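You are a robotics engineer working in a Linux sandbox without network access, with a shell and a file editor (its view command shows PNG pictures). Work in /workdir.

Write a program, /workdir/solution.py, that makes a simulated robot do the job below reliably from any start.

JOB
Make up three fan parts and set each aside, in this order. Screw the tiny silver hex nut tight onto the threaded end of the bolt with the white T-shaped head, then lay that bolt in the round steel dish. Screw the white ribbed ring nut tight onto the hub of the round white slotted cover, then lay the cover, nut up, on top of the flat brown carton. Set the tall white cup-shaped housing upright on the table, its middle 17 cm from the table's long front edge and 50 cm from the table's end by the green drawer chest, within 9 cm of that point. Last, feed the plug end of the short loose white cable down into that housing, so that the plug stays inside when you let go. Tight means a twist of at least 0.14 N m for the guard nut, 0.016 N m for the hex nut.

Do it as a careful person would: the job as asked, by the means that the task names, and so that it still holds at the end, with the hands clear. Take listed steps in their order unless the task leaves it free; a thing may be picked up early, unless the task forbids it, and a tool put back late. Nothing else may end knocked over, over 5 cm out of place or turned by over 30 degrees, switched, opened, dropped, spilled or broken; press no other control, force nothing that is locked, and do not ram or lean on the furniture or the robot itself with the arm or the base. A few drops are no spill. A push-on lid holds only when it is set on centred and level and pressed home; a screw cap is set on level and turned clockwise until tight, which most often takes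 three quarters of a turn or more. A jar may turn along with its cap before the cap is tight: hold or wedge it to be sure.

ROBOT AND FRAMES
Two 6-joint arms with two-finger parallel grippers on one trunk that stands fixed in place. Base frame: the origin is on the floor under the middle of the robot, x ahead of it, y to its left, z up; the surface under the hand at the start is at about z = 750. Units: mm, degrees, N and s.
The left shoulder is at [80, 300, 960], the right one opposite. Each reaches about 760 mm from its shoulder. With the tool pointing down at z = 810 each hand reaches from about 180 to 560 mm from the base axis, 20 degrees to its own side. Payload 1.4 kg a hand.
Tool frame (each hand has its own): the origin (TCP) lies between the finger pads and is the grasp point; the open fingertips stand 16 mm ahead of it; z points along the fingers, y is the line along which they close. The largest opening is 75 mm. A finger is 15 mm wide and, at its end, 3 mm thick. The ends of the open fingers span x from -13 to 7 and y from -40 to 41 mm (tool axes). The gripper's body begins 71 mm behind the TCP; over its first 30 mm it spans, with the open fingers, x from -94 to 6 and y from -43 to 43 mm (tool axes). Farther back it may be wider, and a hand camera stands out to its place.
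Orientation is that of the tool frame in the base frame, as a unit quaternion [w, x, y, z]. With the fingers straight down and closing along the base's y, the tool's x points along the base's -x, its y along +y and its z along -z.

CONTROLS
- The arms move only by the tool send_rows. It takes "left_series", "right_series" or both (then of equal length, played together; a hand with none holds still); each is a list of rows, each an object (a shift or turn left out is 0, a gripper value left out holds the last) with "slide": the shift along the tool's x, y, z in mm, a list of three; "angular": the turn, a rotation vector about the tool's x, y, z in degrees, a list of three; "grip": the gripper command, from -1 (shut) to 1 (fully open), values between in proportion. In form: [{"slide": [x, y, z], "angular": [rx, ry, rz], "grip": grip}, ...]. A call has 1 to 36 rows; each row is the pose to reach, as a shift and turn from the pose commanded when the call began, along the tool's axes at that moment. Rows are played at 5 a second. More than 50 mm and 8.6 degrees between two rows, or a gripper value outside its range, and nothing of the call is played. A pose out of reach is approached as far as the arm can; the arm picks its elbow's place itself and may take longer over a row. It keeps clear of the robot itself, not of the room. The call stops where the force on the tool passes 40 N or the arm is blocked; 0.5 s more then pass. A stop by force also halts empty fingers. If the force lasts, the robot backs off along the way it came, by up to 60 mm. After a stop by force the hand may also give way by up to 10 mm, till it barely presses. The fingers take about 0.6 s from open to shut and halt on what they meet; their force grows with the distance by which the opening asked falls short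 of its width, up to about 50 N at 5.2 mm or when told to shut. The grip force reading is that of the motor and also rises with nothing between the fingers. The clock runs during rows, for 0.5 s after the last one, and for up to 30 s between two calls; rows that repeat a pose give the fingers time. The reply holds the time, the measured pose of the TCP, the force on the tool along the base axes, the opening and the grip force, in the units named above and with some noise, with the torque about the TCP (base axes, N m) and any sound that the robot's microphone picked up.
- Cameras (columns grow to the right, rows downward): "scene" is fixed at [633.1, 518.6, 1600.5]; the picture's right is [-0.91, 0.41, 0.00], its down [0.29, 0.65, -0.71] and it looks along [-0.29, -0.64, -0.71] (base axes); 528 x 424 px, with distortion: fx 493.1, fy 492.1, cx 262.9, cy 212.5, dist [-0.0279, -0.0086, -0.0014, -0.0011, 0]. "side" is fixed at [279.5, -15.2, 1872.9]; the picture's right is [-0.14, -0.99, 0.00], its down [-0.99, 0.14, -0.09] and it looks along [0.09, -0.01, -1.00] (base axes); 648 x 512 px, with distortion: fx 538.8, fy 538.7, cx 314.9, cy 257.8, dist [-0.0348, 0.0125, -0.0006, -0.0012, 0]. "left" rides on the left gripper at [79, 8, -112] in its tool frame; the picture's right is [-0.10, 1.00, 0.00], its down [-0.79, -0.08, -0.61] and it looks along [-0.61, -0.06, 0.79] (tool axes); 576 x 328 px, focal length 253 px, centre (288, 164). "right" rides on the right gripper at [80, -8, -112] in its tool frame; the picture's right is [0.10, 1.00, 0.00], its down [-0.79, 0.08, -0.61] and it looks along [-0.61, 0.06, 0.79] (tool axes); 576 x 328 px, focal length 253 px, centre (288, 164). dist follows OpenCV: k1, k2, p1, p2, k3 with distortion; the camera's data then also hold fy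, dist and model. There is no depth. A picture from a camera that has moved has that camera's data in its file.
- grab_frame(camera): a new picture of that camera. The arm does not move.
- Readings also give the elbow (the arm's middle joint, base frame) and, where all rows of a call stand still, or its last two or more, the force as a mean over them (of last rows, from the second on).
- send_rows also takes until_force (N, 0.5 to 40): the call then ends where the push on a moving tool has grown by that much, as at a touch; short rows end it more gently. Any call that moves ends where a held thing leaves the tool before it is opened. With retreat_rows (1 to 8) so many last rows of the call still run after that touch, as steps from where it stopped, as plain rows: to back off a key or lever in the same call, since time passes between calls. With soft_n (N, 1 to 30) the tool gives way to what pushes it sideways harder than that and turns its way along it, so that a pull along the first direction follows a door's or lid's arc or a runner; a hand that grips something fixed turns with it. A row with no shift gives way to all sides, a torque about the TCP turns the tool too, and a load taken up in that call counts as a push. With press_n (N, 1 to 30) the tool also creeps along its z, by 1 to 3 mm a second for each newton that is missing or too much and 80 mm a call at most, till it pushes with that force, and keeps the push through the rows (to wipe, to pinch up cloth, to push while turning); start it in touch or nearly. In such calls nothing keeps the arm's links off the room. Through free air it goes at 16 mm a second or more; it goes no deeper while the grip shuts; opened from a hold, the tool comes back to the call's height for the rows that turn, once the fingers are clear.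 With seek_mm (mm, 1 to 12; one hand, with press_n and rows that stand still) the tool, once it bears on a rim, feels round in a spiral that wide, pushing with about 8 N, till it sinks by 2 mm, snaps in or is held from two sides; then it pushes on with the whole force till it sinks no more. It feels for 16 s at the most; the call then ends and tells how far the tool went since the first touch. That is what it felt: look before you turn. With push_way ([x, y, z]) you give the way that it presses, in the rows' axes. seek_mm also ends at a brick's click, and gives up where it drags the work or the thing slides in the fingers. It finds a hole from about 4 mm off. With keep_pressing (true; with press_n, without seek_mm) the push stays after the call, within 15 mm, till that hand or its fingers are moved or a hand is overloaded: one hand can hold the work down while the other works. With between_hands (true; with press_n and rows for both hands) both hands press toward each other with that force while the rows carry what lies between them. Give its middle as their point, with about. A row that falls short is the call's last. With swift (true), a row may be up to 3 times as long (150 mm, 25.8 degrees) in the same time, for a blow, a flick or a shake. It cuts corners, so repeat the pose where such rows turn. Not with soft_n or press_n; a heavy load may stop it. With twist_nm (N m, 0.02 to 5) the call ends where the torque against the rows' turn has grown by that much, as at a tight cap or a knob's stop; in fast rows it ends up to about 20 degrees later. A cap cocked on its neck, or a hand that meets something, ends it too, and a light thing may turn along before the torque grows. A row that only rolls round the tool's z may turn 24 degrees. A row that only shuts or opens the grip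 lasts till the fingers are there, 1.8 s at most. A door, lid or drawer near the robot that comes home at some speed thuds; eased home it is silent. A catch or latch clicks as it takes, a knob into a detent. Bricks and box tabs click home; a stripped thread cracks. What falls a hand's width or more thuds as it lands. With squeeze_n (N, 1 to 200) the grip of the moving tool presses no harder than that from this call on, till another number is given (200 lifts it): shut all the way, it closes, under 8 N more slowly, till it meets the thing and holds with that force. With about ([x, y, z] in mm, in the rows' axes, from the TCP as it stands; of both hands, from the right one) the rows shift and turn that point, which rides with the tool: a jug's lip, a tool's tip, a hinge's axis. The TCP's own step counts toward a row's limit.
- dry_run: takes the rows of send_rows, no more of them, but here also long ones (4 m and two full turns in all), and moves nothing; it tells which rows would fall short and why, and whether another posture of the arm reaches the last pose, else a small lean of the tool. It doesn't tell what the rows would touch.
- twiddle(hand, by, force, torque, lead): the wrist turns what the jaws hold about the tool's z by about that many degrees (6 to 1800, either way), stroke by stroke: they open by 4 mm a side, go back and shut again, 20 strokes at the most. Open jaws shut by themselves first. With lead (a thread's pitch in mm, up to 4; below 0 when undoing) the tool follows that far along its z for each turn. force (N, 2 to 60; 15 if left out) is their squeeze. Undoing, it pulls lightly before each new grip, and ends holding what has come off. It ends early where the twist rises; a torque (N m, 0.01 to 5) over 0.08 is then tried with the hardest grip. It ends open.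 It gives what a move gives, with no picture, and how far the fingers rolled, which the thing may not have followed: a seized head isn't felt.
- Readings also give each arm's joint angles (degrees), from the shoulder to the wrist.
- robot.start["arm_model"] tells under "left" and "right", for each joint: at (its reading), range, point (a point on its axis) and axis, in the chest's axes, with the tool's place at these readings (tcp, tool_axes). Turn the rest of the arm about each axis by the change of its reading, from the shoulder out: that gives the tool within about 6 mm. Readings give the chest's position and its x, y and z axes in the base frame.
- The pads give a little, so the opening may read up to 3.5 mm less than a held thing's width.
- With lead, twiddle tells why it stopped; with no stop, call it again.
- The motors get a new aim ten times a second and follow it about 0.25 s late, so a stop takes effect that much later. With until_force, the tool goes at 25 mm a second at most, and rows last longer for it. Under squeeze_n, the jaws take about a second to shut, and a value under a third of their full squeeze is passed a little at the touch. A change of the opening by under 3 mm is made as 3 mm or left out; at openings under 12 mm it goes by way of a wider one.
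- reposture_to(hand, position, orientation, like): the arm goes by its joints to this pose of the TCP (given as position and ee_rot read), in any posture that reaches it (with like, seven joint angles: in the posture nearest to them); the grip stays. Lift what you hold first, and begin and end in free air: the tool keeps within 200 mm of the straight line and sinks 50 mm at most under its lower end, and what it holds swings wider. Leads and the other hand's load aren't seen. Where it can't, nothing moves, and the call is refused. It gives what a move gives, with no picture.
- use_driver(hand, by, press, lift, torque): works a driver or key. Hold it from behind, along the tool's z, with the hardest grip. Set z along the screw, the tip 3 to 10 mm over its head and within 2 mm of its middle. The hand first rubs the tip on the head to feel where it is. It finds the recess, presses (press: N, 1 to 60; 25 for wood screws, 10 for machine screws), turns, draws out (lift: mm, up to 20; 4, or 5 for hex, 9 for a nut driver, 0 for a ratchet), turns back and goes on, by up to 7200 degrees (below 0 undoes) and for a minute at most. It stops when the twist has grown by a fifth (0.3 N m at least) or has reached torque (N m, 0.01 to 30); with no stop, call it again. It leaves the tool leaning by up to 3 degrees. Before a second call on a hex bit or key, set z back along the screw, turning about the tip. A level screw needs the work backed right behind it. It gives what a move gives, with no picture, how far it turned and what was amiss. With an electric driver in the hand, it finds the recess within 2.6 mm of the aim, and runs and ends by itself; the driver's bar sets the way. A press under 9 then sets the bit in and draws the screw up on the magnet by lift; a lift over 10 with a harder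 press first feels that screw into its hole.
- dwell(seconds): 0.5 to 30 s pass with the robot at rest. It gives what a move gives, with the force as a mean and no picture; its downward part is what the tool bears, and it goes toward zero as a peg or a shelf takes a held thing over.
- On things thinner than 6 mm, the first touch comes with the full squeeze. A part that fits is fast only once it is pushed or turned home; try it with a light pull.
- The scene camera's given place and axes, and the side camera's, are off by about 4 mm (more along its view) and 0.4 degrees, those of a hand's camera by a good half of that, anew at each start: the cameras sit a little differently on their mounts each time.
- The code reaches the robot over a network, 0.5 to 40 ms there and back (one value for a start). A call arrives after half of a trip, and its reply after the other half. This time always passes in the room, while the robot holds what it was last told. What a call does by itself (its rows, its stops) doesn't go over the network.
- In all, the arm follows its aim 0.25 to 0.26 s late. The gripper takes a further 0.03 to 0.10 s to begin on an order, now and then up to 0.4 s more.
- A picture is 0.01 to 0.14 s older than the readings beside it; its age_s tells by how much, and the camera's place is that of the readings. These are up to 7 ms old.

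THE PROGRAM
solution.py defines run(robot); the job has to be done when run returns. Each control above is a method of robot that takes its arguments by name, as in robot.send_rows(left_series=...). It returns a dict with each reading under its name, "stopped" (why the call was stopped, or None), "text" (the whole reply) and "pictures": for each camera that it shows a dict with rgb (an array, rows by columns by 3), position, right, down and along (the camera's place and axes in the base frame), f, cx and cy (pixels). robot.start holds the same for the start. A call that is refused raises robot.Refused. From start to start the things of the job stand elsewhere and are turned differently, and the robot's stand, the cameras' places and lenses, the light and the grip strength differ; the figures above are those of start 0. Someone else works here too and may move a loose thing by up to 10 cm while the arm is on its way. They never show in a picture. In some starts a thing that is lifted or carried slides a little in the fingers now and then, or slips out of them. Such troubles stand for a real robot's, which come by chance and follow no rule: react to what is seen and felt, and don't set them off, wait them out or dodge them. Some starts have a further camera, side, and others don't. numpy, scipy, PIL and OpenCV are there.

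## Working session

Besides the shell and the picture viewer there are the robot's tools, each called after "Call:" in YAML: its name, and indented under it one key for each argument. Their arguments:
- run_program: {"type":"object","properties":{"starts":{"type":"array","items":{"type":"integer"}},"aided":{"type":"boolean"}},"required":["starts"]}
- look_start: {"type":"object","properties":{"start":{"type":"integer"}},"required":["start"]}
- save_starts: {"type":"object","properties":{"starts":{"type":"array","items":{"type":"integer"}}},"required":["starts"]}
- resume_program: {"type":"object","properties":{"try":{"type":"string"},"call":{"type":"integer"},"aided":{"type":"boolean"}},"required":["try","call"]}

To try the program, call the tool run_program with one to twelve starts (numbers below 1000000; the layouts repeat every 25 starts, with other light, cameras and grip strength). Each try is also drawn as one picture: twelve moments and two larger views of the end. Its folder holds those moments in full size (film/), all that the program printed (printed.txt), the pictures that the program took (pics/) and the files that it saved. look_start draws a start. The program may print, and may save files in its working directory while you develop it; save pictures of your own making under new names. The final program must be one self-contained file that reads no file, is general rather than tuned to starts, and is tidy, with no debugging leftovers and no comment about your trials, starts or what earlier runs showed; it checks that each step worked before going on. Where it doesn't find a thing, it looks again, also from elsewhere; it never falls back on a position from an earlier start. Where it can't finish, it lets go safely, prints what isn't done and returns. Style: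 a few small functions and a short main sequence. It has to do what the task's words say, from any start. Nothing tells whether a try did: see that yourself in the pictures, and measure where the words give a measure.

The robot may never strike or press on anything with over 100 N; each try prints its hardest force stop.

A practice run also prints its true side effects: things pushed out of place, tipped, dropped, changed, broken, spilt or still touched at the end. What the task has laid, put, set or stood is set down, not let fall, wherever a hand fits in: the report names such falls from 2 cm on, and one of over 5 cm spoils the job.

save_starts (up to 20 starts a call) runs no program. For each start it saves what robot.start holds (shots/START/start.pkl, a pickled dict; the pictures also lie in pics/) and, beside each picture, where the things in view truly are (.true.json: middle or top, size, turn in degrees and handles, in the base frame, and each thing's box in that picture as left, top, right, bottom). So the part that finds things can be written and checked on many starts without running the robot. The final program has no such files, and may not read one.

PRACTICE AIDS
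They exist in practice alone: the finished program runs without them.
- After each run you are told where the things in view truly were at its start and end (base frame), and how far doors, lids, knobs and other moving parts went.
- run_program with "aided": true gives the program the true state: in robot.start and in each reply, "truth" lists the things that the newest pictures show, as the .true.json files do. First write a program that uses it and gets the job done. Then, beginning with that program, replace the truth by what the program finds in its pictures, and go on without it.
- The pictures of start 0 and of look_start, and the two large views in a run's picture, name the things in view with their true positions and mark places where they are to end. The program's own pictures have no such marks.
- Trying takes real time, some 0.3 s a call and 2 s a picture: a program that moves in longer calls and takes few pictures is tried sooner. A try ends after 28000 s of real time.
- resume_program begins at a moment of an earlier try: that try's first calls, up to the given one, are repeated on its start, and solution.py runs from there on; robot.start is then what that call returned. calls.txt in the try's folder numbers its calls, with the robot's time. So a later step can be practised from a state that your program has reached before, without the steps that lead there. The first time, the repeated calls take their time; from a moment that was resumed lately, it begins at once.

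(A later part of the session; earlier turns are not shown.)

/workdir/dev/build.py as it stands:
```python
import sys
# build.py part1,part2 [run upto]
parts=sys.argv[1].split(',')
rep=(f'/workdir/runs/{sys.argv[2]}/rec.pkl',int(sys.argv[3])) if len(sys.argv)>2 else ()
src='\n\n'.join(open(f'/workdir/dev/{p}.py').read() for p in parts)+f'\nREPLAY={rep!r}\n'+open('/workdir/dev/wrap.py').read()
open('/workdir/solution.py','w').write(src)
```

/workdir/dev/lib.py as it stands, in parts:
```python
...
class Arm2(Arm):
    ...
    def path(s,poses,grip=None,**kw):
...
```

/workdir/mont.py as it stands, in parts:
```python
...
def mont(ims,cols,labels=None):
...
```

Call:
run_program:
  starts: [200,201,202,203,204,205,206,207]

```text
start 200: the program ran to its end; ended at 1040 s after 486 calls; force stops 0; side effects: none; picture: runs/037_start200/film.png
truly, at the start (base frame, mm): wing bolt middle [310.0, 41.0, 755.0], turned 0.0 degrees; steel screw dish top [570.0, 0.0, 751.0], turned -90.0 degrees; front cover middle [343.0, -184.0, 765.0], turned -136.0 degrees; flat carton middle [350.0, 190.0, 775.0], turned 0.0 degrees; motor cowl middle [546.0, -222.0, 831.0], turned -150.0 degrees; table's front leaf top [310.0, -30.0, 750.0], turned -90.0 degrees; cable plug middle [387.0, -392.0, 753.0], turned 80.0 degrees; white cable middle [393.0, -294.0, 752.0]; insulating tape middle [490.0, 310.0, 759.0], turned -90.0 degrees; pliers middle [301.0, 362.0, 758.0], turned 0.0 degrees; paint brush middle [560.0, 405.0, 757.0], turned 7.0 degrees; crank wheel middle [309.0, -532.0, 785.0], turned to 0.0 degrees (shut 0.0, open 360.0); hex nut middle [310.0, -70.0, 753.0], turned -90.0 degrees; guard nut middle [390.0, -50.0, 757.0], turned -90.0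 degrees; fan motor middle [313.0, -573.0, 789.0], turned -90.0 degrees; swing knob middle [617.0, -489.0, 758.0], turned -113.0 degrees
truly, at the end (base frame, mm): wing bolt middle [560.0, 6.0, 758.0], turned 59.0 degrees; steel screw dish top [570.0, 0.0, 751.0], turned -90.0 degrees; front cover middle [315.0, 184.0, 814.0], turned 145.0 degrees; flat carton middle [350.0, 190.0, 775.0], turned 0.0 degrees; motor cowl middle [362.0, -57.0, 831.0], turned -126.0 degrees; table's front leaf top [310.0, -30.0, 750.0], turned -90.0 degrees; cable plug middle [367.0, -64.0, 772.0], turned -163.0 degrees; crank wheel middle [309.0, -532.0, 785.0], turned to 0.0 degrees (shut 0.0, open 360.0); pliers middle [301.0, 362.0, 758.0], turned 0.0 degrees; fan motor middle [313.0, -573.0, 789.0], turned -90.0 degrees; white motor lead middle [280.0, -604.0, 762.0]; yellow motor lead middle [278.0, -603.0, 758.0]; red motor lead middle [288.0, -606.0, 758.0]; blue motor lead middle [280.0, -609.0, 754.0]; guard nut middle [320.0, 181.0, 827.0], turned -122.0 degrees; motor shaft middle [350.0, -684.0, 789.0], turned to -0.1 degrees (shut 0.0, open 360.0)
truly, parts that move: crank wheel turns from 0 (shut) to 360 (open) degrees: 0 at the start, 0 to 0 on the way, 0 at the end; motor shaft turns from 0 (shut) to 360 (open) degrees: -0.1 at the start, -0.1 to -0.1 on the way, -0.1 at the end
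The job is done.

start 201: the program ran to its end; ended at 1063 s after 488 calls; force stops 0; side effects: none; picture: runs/037_start201/film.png
truly, at the start (base frame, mm): wing bolt middle [310.0, 91.0, 755.0], turned 0.0 degrees; steel screw dish top [570.0, 50.0, 751.0], turned -90.0 degrees; front cover middle [359.0, -120.0, 765.0], turned -180.0 degrees; flat carton middle [350.0, 240.0, 775.0], turned 0.0 degrees; motor cowl middle [546.0, -172.0, 831.0], turned -150.0 degrees; table's front leaf top [310.0, 20.0, 750.0], turned -90.0 degrees; cable plug middle [337.0, -399.0, 753.0], turned 43.0 degrees; white cable middle [401.0, -324.0, 752.0]; insulating tape middle [490.0, 360.0, 759.0], turned -90.0 degrees; pliers middle [301.0, 412.0, 758.0], turned 0.0 degrees; crank wheel middle [309.0, -482.0, 785.0], turned to 0.0 degrees (shut 0.0, open 360.0); plate screw middle [572.0, -381.0, 752.0], turned -75.0 degrees; fan motor middle [313.0, -523.0, 789.0], turned -90.0 degrees; paint brush middle [560.0, 455.0, 757.0], turned 7.0 degrees; white motor lead middle [280.0, -554.0, 762.0]; yellow motor lead middle [278.0, -553.0, 758.0]
truly, at the end (base frame, mm): wing bolt middle [565.0, 51.0, 758.0], turned 64.0 degrees; steel screw dish top [570.0, 50.0, 751.0], turned -90.0 degrees; front cover middle [335.0, 235.0, 814.0], turned -158.0 degrees; flat carton middle [350.0, 240.0, 775.0], turned 0.0 degrees; motor cowl middle [359.0, -8.0, 831.0], turned -120.0 degrees; table's front leaf top [310.0, 20.0, 750.0], turned -90.0 degrees; cable plug middle [362.0, -23.0, 771.0], turned -166.0 degrees; crank wheel middle [309.0, -482.0, 785.0], turned to 0.0 degrees (shut 0.0, open 360.0); pliers middle [301.0, 412.0, 758.0], turned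 0.0 degrees; fan motor middle [313.0, -523.0, 789.0], turned -90.0 degrees; white motor lead middle [280.0, -554.0, 762.0]; yellow motor lead middle [278.0, -553.0, 758.0]; red motor lead middle [288.0, -556.0, 758.0]; guard nut middle [340.0, 237.0, 826.0], turned -87.0 degrees; blue motor lead middle [280.0, -559.0, 754.0]; motor shaft middle [350.0, -634.0, 789.0], turned to -0.1 degrees (shut 0.0, open 360.0)
truly, parts that move: crank wheel turns from 0 (shut) to 360 (open) degrees: 0 at the start, 0 to 0 on the way, 0 at the end; motor shaft turns from 0 (shut) to 360 (open) degrees: -0.1 at the start, -0.1 to -0.1 on the way, -0.1 at the end
The job is done.

start 202: the program ran to its end; ended at 1035 s after 458 calls; force stops 0; side effects: none; picture: runs/037_start202/film.png
truly, at the start (base frame, mm): wing bolt middle [360.0, 41.0, 755.0], turned 0.0 degrees; steel screw dish top [620.0, 0.0, 751.0], turned -90.0 degrees; front cover middle [346.0, -174.0, 765.0], turned -155.0 degrees; flat carton middle [400.0, 190.0, 775.0], turned 0.0 degrees; motor cowl middle [596.0, -222.0, 831.0], turned -150.0 degrees; table's front leaf top [360.0, -30.0, 750.0], turned -90.0 degrees; cable plug middle [455.0, -260.0, 753.0], turned 102.0 degrees; white cable middle [387.0, -238.0, 754.0]; pliers middle [351.0, 362.0, 758.0], turned 0.0 degrees; insulating tape middle [540.0, 310.0, 759.0], turned -90.0 degrees; crank wheel middle [359.0, -532.0, 785.0], turned to 0.0 degrees (shut 0.0, open 360.0); hex nut middle [360.0, -70.0, 753.0], turned -90.0 degrees; paint brush middle [610.0, 405.0, 757.0], turned 7.0 degrees; guard nut middle [440.0, -50.0, 757.0], turned -90.0 degrees; fan motor middle [363.0, -573.0, 789.0], turned -90.0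 degrees; swing knob middle [667.0, -489.0, 758.0], turned -113.0 degrees
truly, at the end (base frame, mm): wing bolt middle [616.0, -1.0, 758.0], turned 63.0 degrees; steel screw dish top [620.0, 0.0, 751.0], turned -90.0 degrees; front cover middle [425.0, 162.0, 814.0], turned -164.0 degrees; flat carton middle [452.0, 165.0, 775.0], turned 0.0 degrees; motor cowl middle [419.0, -65.0, 831.0], turned -108.0 degrees; table's front leaf top [360.0, -30.0, 750.0], turned -90.0 degrees; cable plug middle [417.0, -28.0, 769.0], turned -152.0 degrees; crank wheel middle [359.0, -532.0, 785.0], turned to 0.0 degrees (shut 0.0, open 360.0); pliers middle [351.0, 362.0, 758.0], turned 0.0 degrees; fan motor middle [363.0, -573.0, 789.0], turned -90.0 degrees; white motor lead middle [330.0, -604.0, 762.0]; yellow motor lead middle [328.0, -603.0, 758.0]; red motor lead middle [338.0, -606.0, 758.0]; blue motor lead middle [330.0, -609.0, 754.0]; motor shaft middle [400.0, -684.0, 789.0], turned to -0.1 degrees (shut 0.0, open 360.0); guard nut middle [430.0, 164.0, 827.0], turned -166.0 degrees
truly, parts that move: crank wheel turns from 0 (shut) to 360 (open) degrees: 0 at the start, 0 to 0 on the way, 0 at the end; motor shaft turns from 0 (shut) to 360 (open) degrees: -0.1 at the start, -0.1 to -0.1 on the way, -0.1 at the end
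The job is done.

start 203: the program ran to its end; ended at 1154 s after 499 calls; force stops 0; side effects: none; picture: runs/037_start203/film.png
truly, at the start (base frame, mm): wing bolt middle [410.0, 141.0, 755.0], turned 0.0 degrees; steel screw dish top [670.0, 100.0, 751.0], turned -90.0 degrees; front cover middle [350.0, -72.0, 765.0], turned 107.0 degrees; flat carton middle [450.0, 290.0, 775.0], turned 0.0 degrees; motor cowl middle [646.0, -122.0, 831.0], turned -150.0 degrees; table's front leaf top [410.0, 70.0, 750.0], turned -90.0 degrees; cable plug middle [322.0, -183.0, 756.0], turned -132.0 degrees; crank wheel middle [409.0, -432.0, 785.0], turned to 0.0 degrees (shut 0.0, open 360.0); pliers middle [401.0, 462.0, 758.0], turned 0.0 degrees; fan motor middle [413.0, -473.0, 789.0], turned -90.0 degrees; white cable middle [261.0, -248.0, 720.0]; white motor lead middle [380.0, -504.0, 762.0]; yellow motor lead middle [378.0, -503.0, 758.0]; red motor lead middle [388.0, -506.0, 758.0]; blue motor lead middle [380.0, -509.0, 754.0]; insulating tape middle [590.0, 410.0, 759.0], turned -90.0 degrees
truly, at the end (base frame, mm): wing bolt middle [666.0, 99.0, 758.0], turned 75.0 degrees; steel screw dish top [670.0, 100.0, 751.0], turned -90.0 degrees; front cover middle [439.0, 292.0, 814.0], turned 95.0 degrees; flat carton middle [450.0, 290.0, 775.0], turned 0.0 degrees; motor cowl middle [459.0, 57.0, 831.0], turned -134.0 degrees; table's front leaf top [410.0, 70.0, 750.0], turned -90.0 degrees; cable plug middle [445.0, 78.0, 773.0], turned 9.0 degrees; crank wheel middle [409.0, -432.0, 785.0], turned to 0.0 degrees (shut 0.0, open 360.0); white motor lead middle [380.0, -504.0, 762.0]; yellow motor lead middle [378.0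, -503.0, 758.0]; pliers middle [401.0, 462.0, 758.0], turned 0.0 degrees; fan motor middle [413.0, -473.0, 789.0], turned -90.0 degrees; guard nut middle [440.0, 287.0, 827.0], turned -164.0 degrees; motor shaft middle [450.0, -584.0, 789.0], turned to -0.1 degrees (shut 0.0, open 360.0); insulating tape middle [590.0, 410.0, 759.0], turned -90.0 degrees
truly, parts that move: crank wheel turns from 0 (shut) to 360 (open) degrees: 0 at the start, 0 to 0 on the way, 0 at the end; motor shaft turns from 0 (shut) to 360 (open) degrees: -0.1 at the start, -0.1 to -0.1 on the way, -0.1 at the end
The job is done.

start 204: the program ran to its end; ended at 2909 s after 1153 calls; force stops 0; side effects: motor cowl tipped; picture: runs/037_start204/film.png
truly, at the start (base frame, mm): wing bolt middle [310.0, 41.0, 755.0], turned 0.0 degrees; steel screw dish top [570.0, 0.0, 751.0], turned -90.0 degrees; front cover middle [351.0, -208.0, 765.0], turned 89.0 degrees; flat carton middle [350.0, 190.0, 775.0], turned 0.0 degrees; motor cowl middle [546.0, -222.0, 831.0], turned -150.0 degrees; table's front leaf top [310.0, -30.0, 750.0], turned -90.0 degrees; cable plug middle [335.0, -356.0, 753.0], turned 74.0 degrees; white cable middle [392.0, -280.0, 752.0]; insulating tape middle [490.0, 310.0, 759.0], turned -90.0 degrees; pliers middle [301.0, 362.0, 758.0], turned 0.0 degrees; paint brush middle [560.0, 405.0, 757.0], turned 7.0 degrees; hex nut middle [310.0, -70.0, 753.0], turned -90.0 degrees; guard nut middle [390.0, -50.0, 757.0], turned -90.0 degrees; fan motor middle [313.0, -573.0, 789.0], turned -90.0 degrees; swing knob middle [617.0, -489.0, 758.0], turned -113.0 degrees; fan propeller middle [714.0, 248.0, 776.0], turned -50.0 degrees
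truly, at the end (base frame, mm): wing bolt middle [567.0, 1.0, 758.0], turned 59.0 degrees; steel screw dish top [570.0, 0.0, 751.0], turned -90.0 degrees; front cover middle [298.0, 191.0, 815.0], turned 55.0 degrees; flat carton middle [350.0, 190.0, 775.0], turned 0.0 degrees; motor cowl middle [550.0, -231.0, 816.0], turned -163.0 degrees; table's front leaf top [310.0, -30.0, 750.0], turned -90.0 degrees; cable plug middle [328.0, -368.0, 753.0], turned 62.0 degrees; crank wheel middle [309.0, -532.0, 785.0], turned to 0.0 degrees (shut 0.0, open 360.0); pliers middle [301.0, 362.0, 758.0], turned 0.0 degrees; fan motor middle [313.0, -573.0, 789.0], turned -90.0 degrees; white motor lead middle [280.0, -604.0, 762.0]; guard nut middle [295.0, 187.0, 828.0], turned -126.0 degrees; yellow motor lead middle [278.0, -603.0, 758.0]; red motor lead middle [288.0, -606.0, 758.0]; blue motor lead middle [280.0, -609.0, 754.0]; white cable middle [400.0, -305.0, 752.0]
truly, parts that move: crank wheel turns from 0 (shut) to 360 (open) degrees: 0 at the start, 0 to 0 on the way, 0 at the end; motor shaft turns from 0 (shut) to 360 (open) degrees: -0.1 at the start, -0.1 to -0.1 on the way, -0.1 at the end
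fit_ring_nut: the ring nut did not catch
fit_ring_nut: the ring nut did not catch
fit_ring_nut: the ring nut did not catch
lay_cover_on_carton: stopped in row 7 (right hand): the held thing left the tool; the commanded pose is now the measured one
stand_housing: the fingers missed the housing
stand_housing: the fingers missed the housing
stand_housing: the housing does not keep its place
stand_housing: the fingers missed the housing
stand_housing: the fingers missed the housing
stand_housing: the housing does not keep its place
Not done: stand the housing at its place; feed the plug into the housing

start 205: the program ran to its end; ended at 1093 s after 491 calls; force stops 0; side effects: none; picture: runs/037_start205/film.png
truly, at the start (base frame, mm): wing bolt middle [360.0, 91.0, 755.0], turned 0.0 degrees; steel screw dish top [620.0, 50.0, 751.0], turned -90.0 degrees; front cover middle [401.0, -139.0, 765.0], turned -110.0 degrees; flat carton middle [400.0, 240.0, 775.0], turned 0.0 degrees; motor cowl middle [596.0, -172.0, 831.0], turned -150.0 degrees; table's front leaf top [360.0, 20.0, 750.0], turned -90.0 degrees; cable plug middle [279.0, -165.0, 753.0], turned 116.0 degrees; pliers middle [351.0, 412.0, 758.0], turned 0.0 degrees; insulating tape middle [540.0, 360.0, 759.0], turned -90.0 degrees; crank wheel middle [359.0, -482.0, 785.0], turned to 0.0 degrees (shut 0.0, open 360.0); fan motor middle [363.0, -523.0, 789.0], turned -90.0 degrees; yellow motor lead middle [328.0, -553.0, 758.0]; paint brush middle [610.0, 455.0, 757.0], turned 7.0 degrees; white cable middle [226.0, -84.0, 743.0]; hex nut middle [360.0, -20.0, 753.0], turned -90.0 degrees; swing knob middle [667.0, -439.0, 758.0], turned -113.0 degrees
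truly, at the end (base frame, mm): wing bolt middle [616.0, 50.0, 758.0], turned 63.0 degrees; steel screw dish top [620.0, 50.0, 751.0], turned -90.0 degrees; front cover middle [392.0, 232.0, 814.0], turned -117.0 degrees; flat carton middle [400.0, 240.0, 775.0], turned 0.0 degrees; motor cowl middle [409.0, -6.0, 831.0], turned -125.0 degrees; table's front leaf top [360.0, 20.0, 750.0], turned -90.0 degrees; cable plug middle [434.0, 3.0, 774.0], turned 49.0 degrees; crank wheel middle [359.0, -482.0, 785.0], turned to 0.0 degrees (shut 0.0, open 360.0); pliers middle [351.0, 412.0, 758.0], turned 0.0 degrees; white motor lead middle [330.0, -554.0, 762.0]; yellow motor lead middle [328.0, -553.0, 758.0]; fan motor middle [363.0, -523.0, 789.0], turned -90.0 degrees; red motor lead middle [338.0, -556.0, 758.0]; blue motor lead middle [330.0, -559.0, 754.0]; guard nut middle [394.0, 237.0, 827.0], turned -157.0 degrees; motor shaft middle [400.0, -634.0, 789.0], turned to -0.1 degrees (shut 0.0, open 360.0)
truly, parts that move: crank wheel turns from 0 (shut) to 360 (open) degrees: 0 at the start, 0 to 0 on the way, 0 at the end; motor shaft turns from 0 (shut) to 360 (open) degrees: -0.1 at the start, -0.1 to -0.1 on the way, -0.1 at the end
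The job is done.

start 206: the program ran to its end; ended at 1201 s after 535 calls; force stops 0; side effects: none; picture: runs/037_start206/film.png
truly, at the start (base frame, mm): wing bolt middle [460.0, -9.0, 755.0], turned 0.0 degrees; steel screw dish top [705.0, -108.0, 751.0], turned -91.0 degrees; front cover middle [485.0, -273.0, 765.0], turned -7.0 degrees; flat carton middle [500.0, 140.0, 775.0], turned 0.0 degrees; motor cowl middle [696.0, -272.0, 831.0], turned -150.0 degrees; table's front leaf top [460.0, -80.0, 750.0], turned -90.0 degrees; cable plug middle [407.0, -502.0, 753.0], turned 147.0 degrees; pliers middle [451.0, 312.0, 758.0], turned 0.0 degrees; white cable middle [320.0, -459.0, 743.0]; hex nut middle [460.0, -120.0, 753.0], turned -90.0 degrees; insulating tape middle [640.0, 260.0, 759.0], turned -90.0 degrees; guard nut middle [540.0, -100.0, 757.0], turned -90.0 degrees; crank wheel middle [459.0, -582.0, 785.0], turned to 0.0 degrees (shut 0.0, open 360.0); paint brush middle [710.0, 355.0, 757.0], turned 7.0 degrees; fan motor middle [463.0, -623.0, 789.0], turned -90.0 degrees; yellow motor lead middle [428.0, -653.0, 758.0]
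truly, at the end (base frame, mm): wing bolt middle [704.0, -97.0, 757.0], turned 117.0 degrees; steel screw dish top [705.0, -108.0, 751.0], turned -92.0 degrees; front cover middle [446.0, 135.0, 814.0], turned -69.0 degrees; flat carton middle [500.0, 141.0, 775.0], turned 0.0 degrees; motor cowl middle [499.0, -103.0, 831.0], turned -154.0 degrees; table's front leaf top [460.0, -80.0, 750.0], turned -90.0 degrees; cable plug middle [505.0, -118.0, 772.0], turned -176.0 degrees; pliers middle [451.0, 312.0, 758.0], turned 0.0 degrees; crank wheel middle [459.0, -582.0, 785.0], turned to 0.0 degrees (shut 0.0, open 360.0); white motor lead middle [430.0, -654.0, 762.0]; yellow motor lead middle [428.0, -653.0, 758.0]; red motor lead middle [438.0, -656.0, 758.0]; blue motor lead middle [430.0, -659.0, 754.0]; fan motor middle [463.0, -623.0, 789.0], turned -90.0 degrees; guard nut middle [444.0, 140.0, 827.0], turned -93.0 degrees; white cable middle [457.0, -120.0, 852.0]
truly, parts that move: crank wheel turns from 0 (shut) to 360 (open) degrees: 0 at the start, 0 to 0 on the way, 0 at the end; motor shaft turns from 0 (shut) to 360 (open) degrees: -0.1 at the start, -0.1 to -0.1 on the way, -0.1 at the end
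The job is done.

start 207: the program ran to its end; ended at 1145 s after 545 calls; force stops 0; side effects: none; picture: runs/037_start207/film.png
truly, at the start (base frame, mm): wing bolt middle [310.0, -9.0, 755.0], turned 0.0 degrees; steel screw dish top [570.0, -50.0, 751.0], turned -90.0 degrees; front cover middle [327.0, -238.0, 765.0], turned -132.0 degrees; flat carton middle [350.0, 140.0, 775.0], turned 0.0 degrees; motor cowl middle [546.0, -272.0, 831.0], turned -150.0 degrees; table's front leaf top [310.0, -80.0, 750.0], turned -90.0 degrees; cable plug middle [216.0, -423.0, 753.0], turned -85.0 degrees; insulating tape middle [490.0, 260.0, 759.0], turned -90.0 degrees; pliers middle [301.0, 312.0, 758.0], turned 0.0 degrees; paint brush middle [560.0, 355.0, 757.0], turned 7.0 degrees; guard nut middle [390.0, -100.0, 757.0], turned -90.0 degrees; hex nut middle [310.0, -120.0, 753.0], turned -90.0 degrees; plate screw middle [562.0, -490.0, 752.0], turned -55.0 degrees; plate screw middle [559.0, -499.0, 752.0], turned 171.0 degrees; white cable middle [235.0, -519.0, 752.0]; steel screw dish middle [570.0, -50.0, 760.0], turned -90.0 degrees
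truly, at the end (base frame, mm): wing bolt middle [567.0, -51.0, 758.0], turned 53.0 degrees; steel screw dish top [570.0, -50.0, 751.0], turned -90.0 degrees; front cover middle [342.0, 142.0, 814.0], turned 157.0 degrees; flat carton middle [350.0, 140.0, 775.0], turned 0.0 degrees; motor cowl middle [360.0, -107.0, 831.0], turned -140.0 degrees; table's front leaf top [310.0, -80.0, 750.0], turned -90.0 degrees; cable plug middle [362.0, -84.0, 774.0], turned 28.0 degrees; pliers middle [301.0, 312.0, 758.0], turned 0.0 degrees; crank wheel middle [309.0, -582.0, 785.0], turned to 0.0 degrees (shut 0.0, open 360.0); fan motor middle [313.0, -623.0, 789.0], turned -90.0 degrees; white motor lead middle [280.0, -654.0, 762.0]; yellow motor lead middle [278.0, -653.0, 758.0]; red motor lead middle [288.0, -656.0, 758.0]; blue motor lead middle [280.0, -659.0, 754.0]; guard nut middle [346.0, 140.0, 827.0], turned -88.0 degrees; insulating tape middle [490.0, 260.0, 759.0], turned -90.0 degrees
truly, parts that move: motor shaft turns from 0 (shut) to 360 (open) degrees: -0.1 at the start, -0.1 to -0.1 on the way, -0.1 at the end; crank wheel turns from 0 (shut) to 360 (open) degrees: 0 at the start, 0 to 0 on the way, 0 at the end
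fit_hex_nut: stopped in row 1 (right hand): the held thing left the tool; the commanded pose is now the measured one
The job is done.
```

View /workdir/runs/037_start204/film.png

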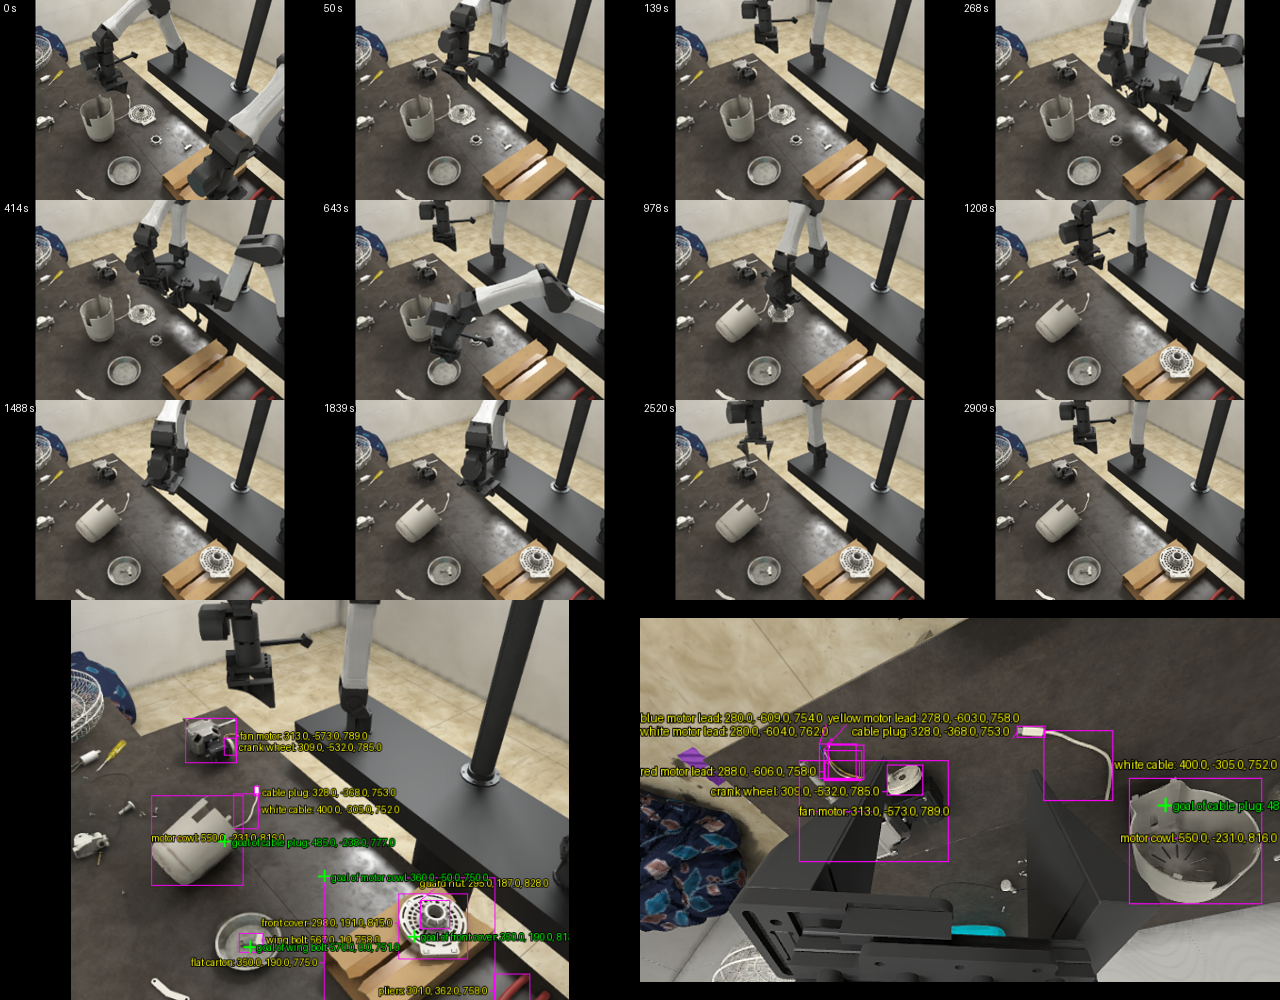

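```bash
cd /workdir/runs/037_start204; ls; ls pics | wc -l; ls pics | head -5; head -5 calls.txt | cut -c1-250; grep -n -i "stop\|thud\|sound" calls.txt | head -20 | cut -c1-250; cat ../037_start207/printed.txt
```

```text
calls.txt
film
film.png
pics
printed.txt
solution.py
636
000_left.json
000_left.png
000_right.json
000_right.png
000_scene.json
1 1.6 s send_rows
2 5.5 s send_rows
3 7.0 s send_rows
4 7.0 s grab_frame
5 8.8 s send_rows
fit_hex_nut: stopped in row 1 (right hand): the held thing left the tool; the commanded pose is now the measured one
The job is done.
```

```bash
cd /workdir/runs/037_start204; awk '$2>640 && $2<990' calls.txt | awk '{printf "%s:%s:%s ", $1,$2,substr($4,1,1)}'; echo; ls pics | grep png | sed -n 55,100p | tr '\n' ' '; cat pics/$(ls pics | grep json | sed -n 60p)
```

```text
278:642.8:s 279:642.8:g 280:645.1:s 281:647.6:s 282:648.7:s 283:650.4:s 284:652.5:s 285:652.5:g 286:658.6:s 287:662.2:s 288:662.2:g 289:666.0:s 290:666.0:g 291:670.1:s 292:670.1:g 293:672.7:s 294:674.2:s 295:677.5:s 296:679.2:s 297:680.9:s 298:683.1:s 299:683.1:g 300:686.3:s 301:686.3:g 302:690.6:s 303:694.0:s 304:697.3:s 305:700.6:s 306:704.1:s 307:705.6:s 308:710.8:s 309:712.1:s 310:712.1:g 311:714.0:s 312:714.0:g 313:715.6:s 314:717.3:s 315:717.3:d 316:719.2:s 317:721.4:s 318:726.3:s 319:728.0:s 320:730.6:s 321:731.7:s 322:733.4:s 323:735.5:s 324:740.7:s 325:744.3:s 326:744.3:g 327:748.3:s 328:748.3:g 329:752.1:s 330:752.1:g 331:754.6:s 332:756.3:s 333:759.7:s 334:763.0:s 335:764.9:s 336:766.6:s 337:768.7:s 338:768.8:g 339:772.2:s 340:772.2:g 341:776.6:s 342:779.9:s 343:783.2:s 344:786.8:s 345:788.3:s 346:793.5:s 347:794.9:s 348:794.9:g 349:796.8:s 350:796.8:g 351:798.4:s 352:799.9:s 353:799.9:d 354:801.8:s 355:803.9:s 356:809.3:s 357:811.0:s 358:813.5:s 359:814.6:s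 360:816.4:s 361:818.5:s 362:823.6:s 363:827.2:s 364:827.2:g 365:831.3:s 366:831.3:g 367:835.4:s 368:835.4:g 369:838.1:s 370:839.9:s 371:843.2:s 372:846.5:s 373:848.2:s 374:850.1:s 375:852.3:s 376:852.3:g 377:855.5:s 378:855.5:g 379:860.1:s 380:863.6:s 381:865.1:s 382:870.4:s 383:871.7:s 384:871.7:g 385:873.6:s 386:873.6:g 387:875.1:s 388:876.7:s 389:876.7:d 390:878.6:s 391:880.7:s 392:886.1:s 393:887.8:s 394:890.3:s 395:891.4:s 396:893.6:s 397:895.7:s 398:900.9:s 399:904.5:s 400:904.5:g 401:908.6:s 402:908.6:g 403:910.0:d 404:910.0:d 405:910.0:d 406:910.1:d 407:910.1:d 408:910.1:d 409:913.1:s 410:913.1:g 411:915.6:s 412:917.3:s 413:920.6:s 414:922.6:s 415:924.5:s 416:926.6:s 417:928.7:s 418:930.4:s 419:933.0:s 420:934.1:s 421:935.8:s 422:937.9:s 423:940.5:s 424:940.5:g 425:944.7:s 426:944.7:g 427:947.4:s 428:949.1:s 429:952.4:s 430:955.8:s 431:957.7:s 432:959.4:s 433:961.5:s 434:961.5:g 435:964.9:s 436:964.9:g 437:969.6:s 438:972.9:s 439:976.4:s 440:977.9:s 441:983.1:s 442:984.4:s 443:984.4:g 444:986.3:s 445:986.4:g 446:989.1:s 
1055_right.png 1057_right.png 1059_right.png 1061_right.png 1063_right.png 1065_right.png 1067_right.png 1069_right.png 1072_right.png 1074_right.png 1076_right.png 1078_right.png 1080_right.png 1083_left.png 1085_left.png 1087_left.png 1089_left.png 1091_left.png 1093_left.png 1095_left.png 1097_left.png 1099_left.png 1105_right.png 1108_right.png 1110_right.png 1112_right.png 1115_right.png 1117_right.png 1119_right.png 111_right.png 1121_right.png 1123_right.png 1125_right.png 1127_right.png 1129_right.png 1131_right.png 1133_right.png 1135_right.png 1138_left.png 1140_left.png 1142_left.png 1144_left.png 1146_left.png 1148_left.png 1151_left.png 1153_left.png {"position": [258.7, -414.9, 1084.3], "right": [-1.0, -0.0014, 0.0073], "down": [0.0033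, 0.8003, 0.5995], "along": [-0.0067, 0.5995, -0.8003], "f": 253.0, "cx": 288.0, "cy": 164.0, "age_s": 0.047}
```

```bash
cd /workdir/dev; cat > pp.py <<'EOF'
"pp.py run n,n,n [zoom cols]: saved pictures of a run -> v/a.png"
import sys,glob,cv2
sys.path.append('/workdir');from mont import mont
run=sys.argv[1];z=float(sys.argv[3]) if len(sys.argv)>3 else .8;cols=int(sys.argv[4]) if len(sys.argv)>4 else 3
ims=[];lab=[]
for n in sys.argv[2].split(','):
    for f in glob.glob(f'/workdir/runs/{run}/pics/{int(n):03d}_*.png'):
        ims.append(cv2.resize(cv2.imread(f),None,fx=z,fy=z,interpolation=cv2.INTER_AREA if z<1 else cv2.INTER_CUBIC));lab.append(n)
cv2.imwrite('/workdir/v/a.png',mont(ims,cols,lab))
EOF
python3 pp.py 037_start204 288,290,292,299,301,310,312,326,328,330,340,350,364,366,378,386,400,402,410,424 0.68 4
```

```text
Traceback (most recent call last):
  File "/workdir/dev/pp.py", line 9, in <module>
    cv2.imwrite('/workdir/v/a.png',mont(ims,cols,lab))
                                   ~~~~^^^^^^^^^^^^^^
  File "/workdir/mont.py", line 3, in mont
    h=max(i.shape[0] for i in ims);w=max(i.shape[1] for i in ims)
ValueError: max() iterable argument is empty
```

View /workdir/v/a.png

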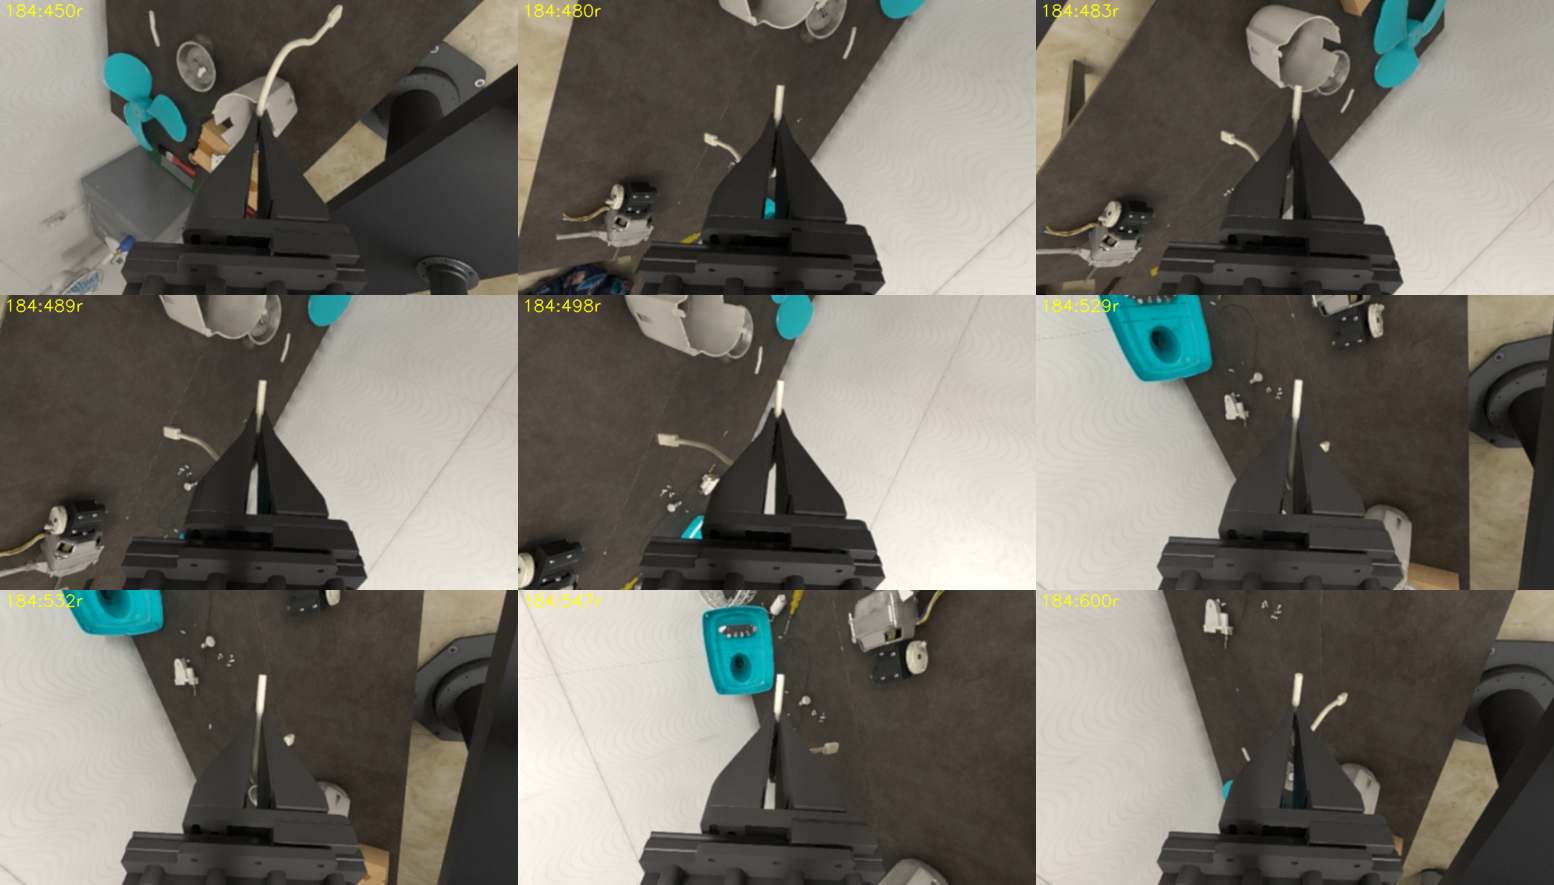

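```bash
cd /workdir/runs/037_start204; ls pics | grep png | sed 's/_.*//' | sort -n | awk '$1>250 && $1<470' | tr '\n' ' '; echo; grep -c grab calls.txt; ls film
```

```text
323 329 332 334 336 344 346 355 358 372 374 377 385 387 396 398 412 414 417 425 427 433 435 450 452 460 
314
00_0s.png
01_50s.png
02_139s.png
03_268s.png
04_414s.png
05_643s.png
06_978s.png
07_1208s.png
08_1488s.png
09_1839s.png
10_2520s.png
11_2909s.png
```

```bash
cd /workdir/dev; cat > pp.py <<'EOF'
"pp.py run n,n,n [zoom cols]: saved pictures of a run (by call number) -> v/a.png"
import sys,glob,cv2,os
sys.path.append('/workdir');from mont import mont
run=sys.argv[1];z=float(sys.argv[3]) if len(sys.argv)>3 else .8;cols=int(sys.argv[4]) if len(sys.argv)>4 else 3
num=lambda f:int(os.path.basename(f).split('_')[0])
F=sorted((f for f in glob.glob(f'/workdir/runs/{run}/pics/*.png') if num(f)),key=num)
C=[int(l.split()[0]) for l in open(f'/workdir/runs/{run}/calls.txt') if 'grab_frame' in l]
P=dict(zip(C,F));ims=[];lab=[]
for n in sys.argv[2].split(','):
    ims.append(cv2.resize(cv2.imread(P[int(n)]),None,fx=z,fy=z,interpolation=cv2.INTER_AREA if z<1 else cv2.INTER_CUBIC));lab.append(n)
cv2.imwrite('/workdir/v/a.png',mont(ims,cols,lab))
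EOF
python3 pp.py 037_start204 288,290,292,299,301,310,312,326,328,330,340,350,364,366,378,386,400,402,410,424 0.68 4 && echo ok
```

```text
ok
```

View /workdir/v/a.png

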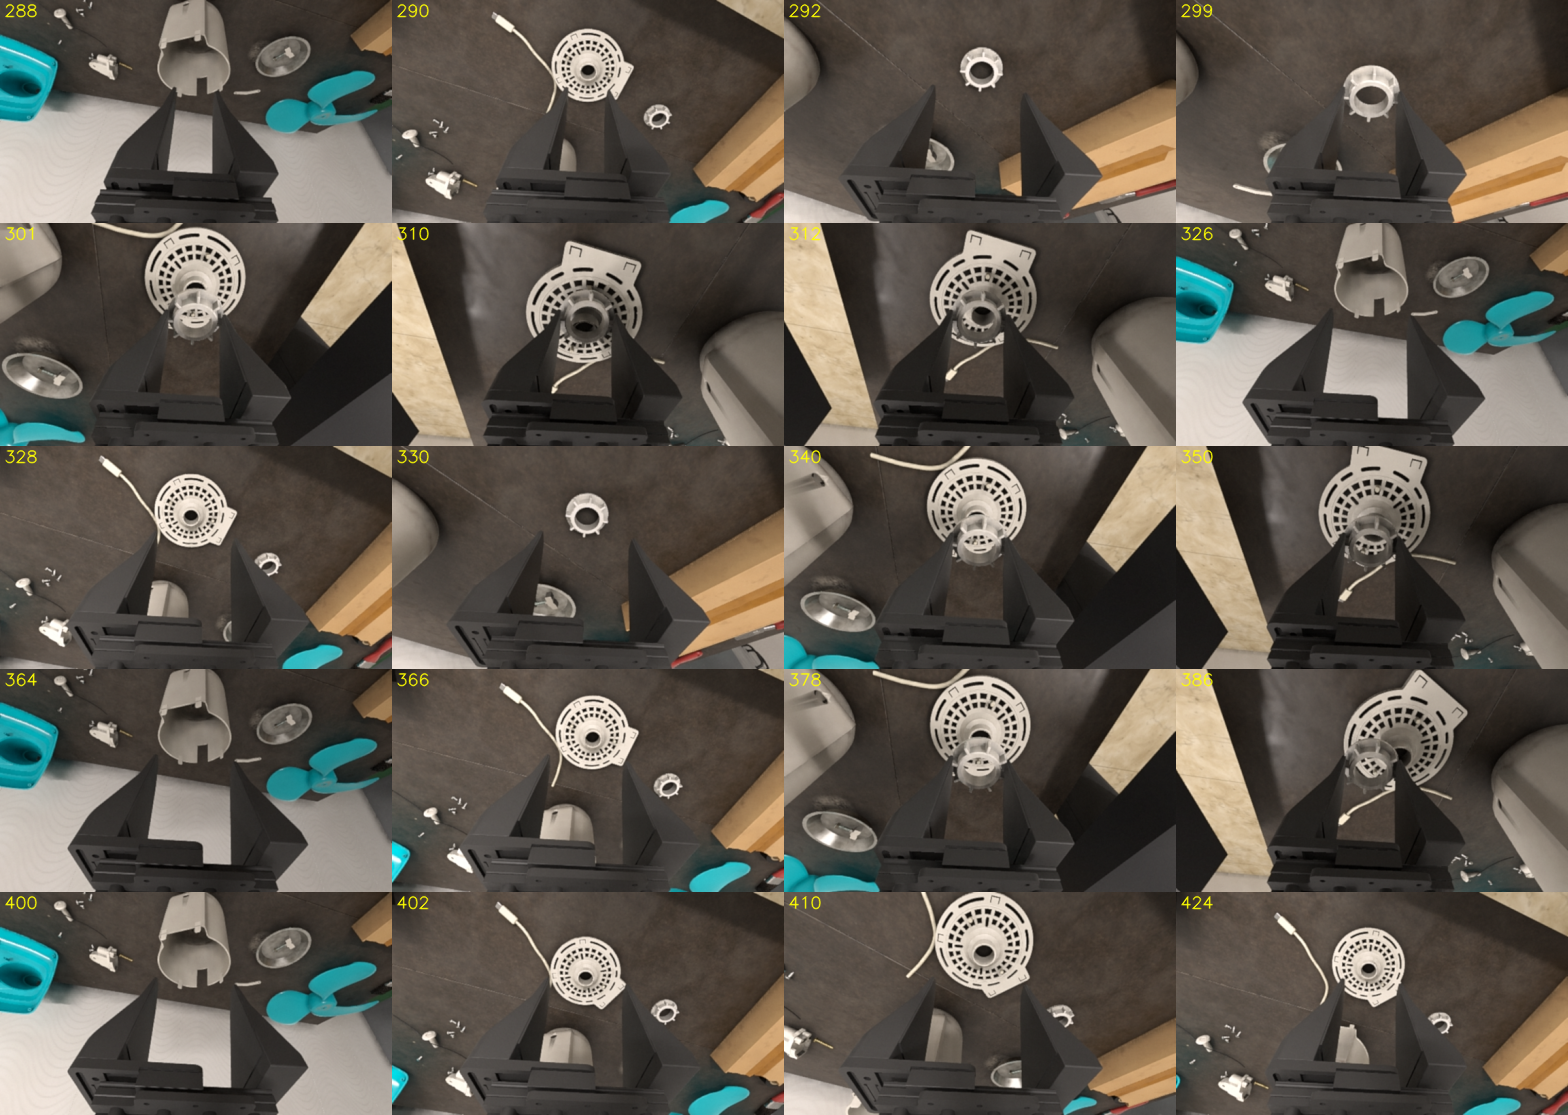

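```bash
cd /workdir/dev
cat > x6.py <<'EOF'
# cut long tries short
_succeeds=succeeds
def succeeds(action,bench):
    if REC.last['time']>1500: raise RuntimeError('cut short')
    return _succeeds(action,bench)
EOF
python3 build.py core,see,move,job,x6
```

```text
(no output)
```

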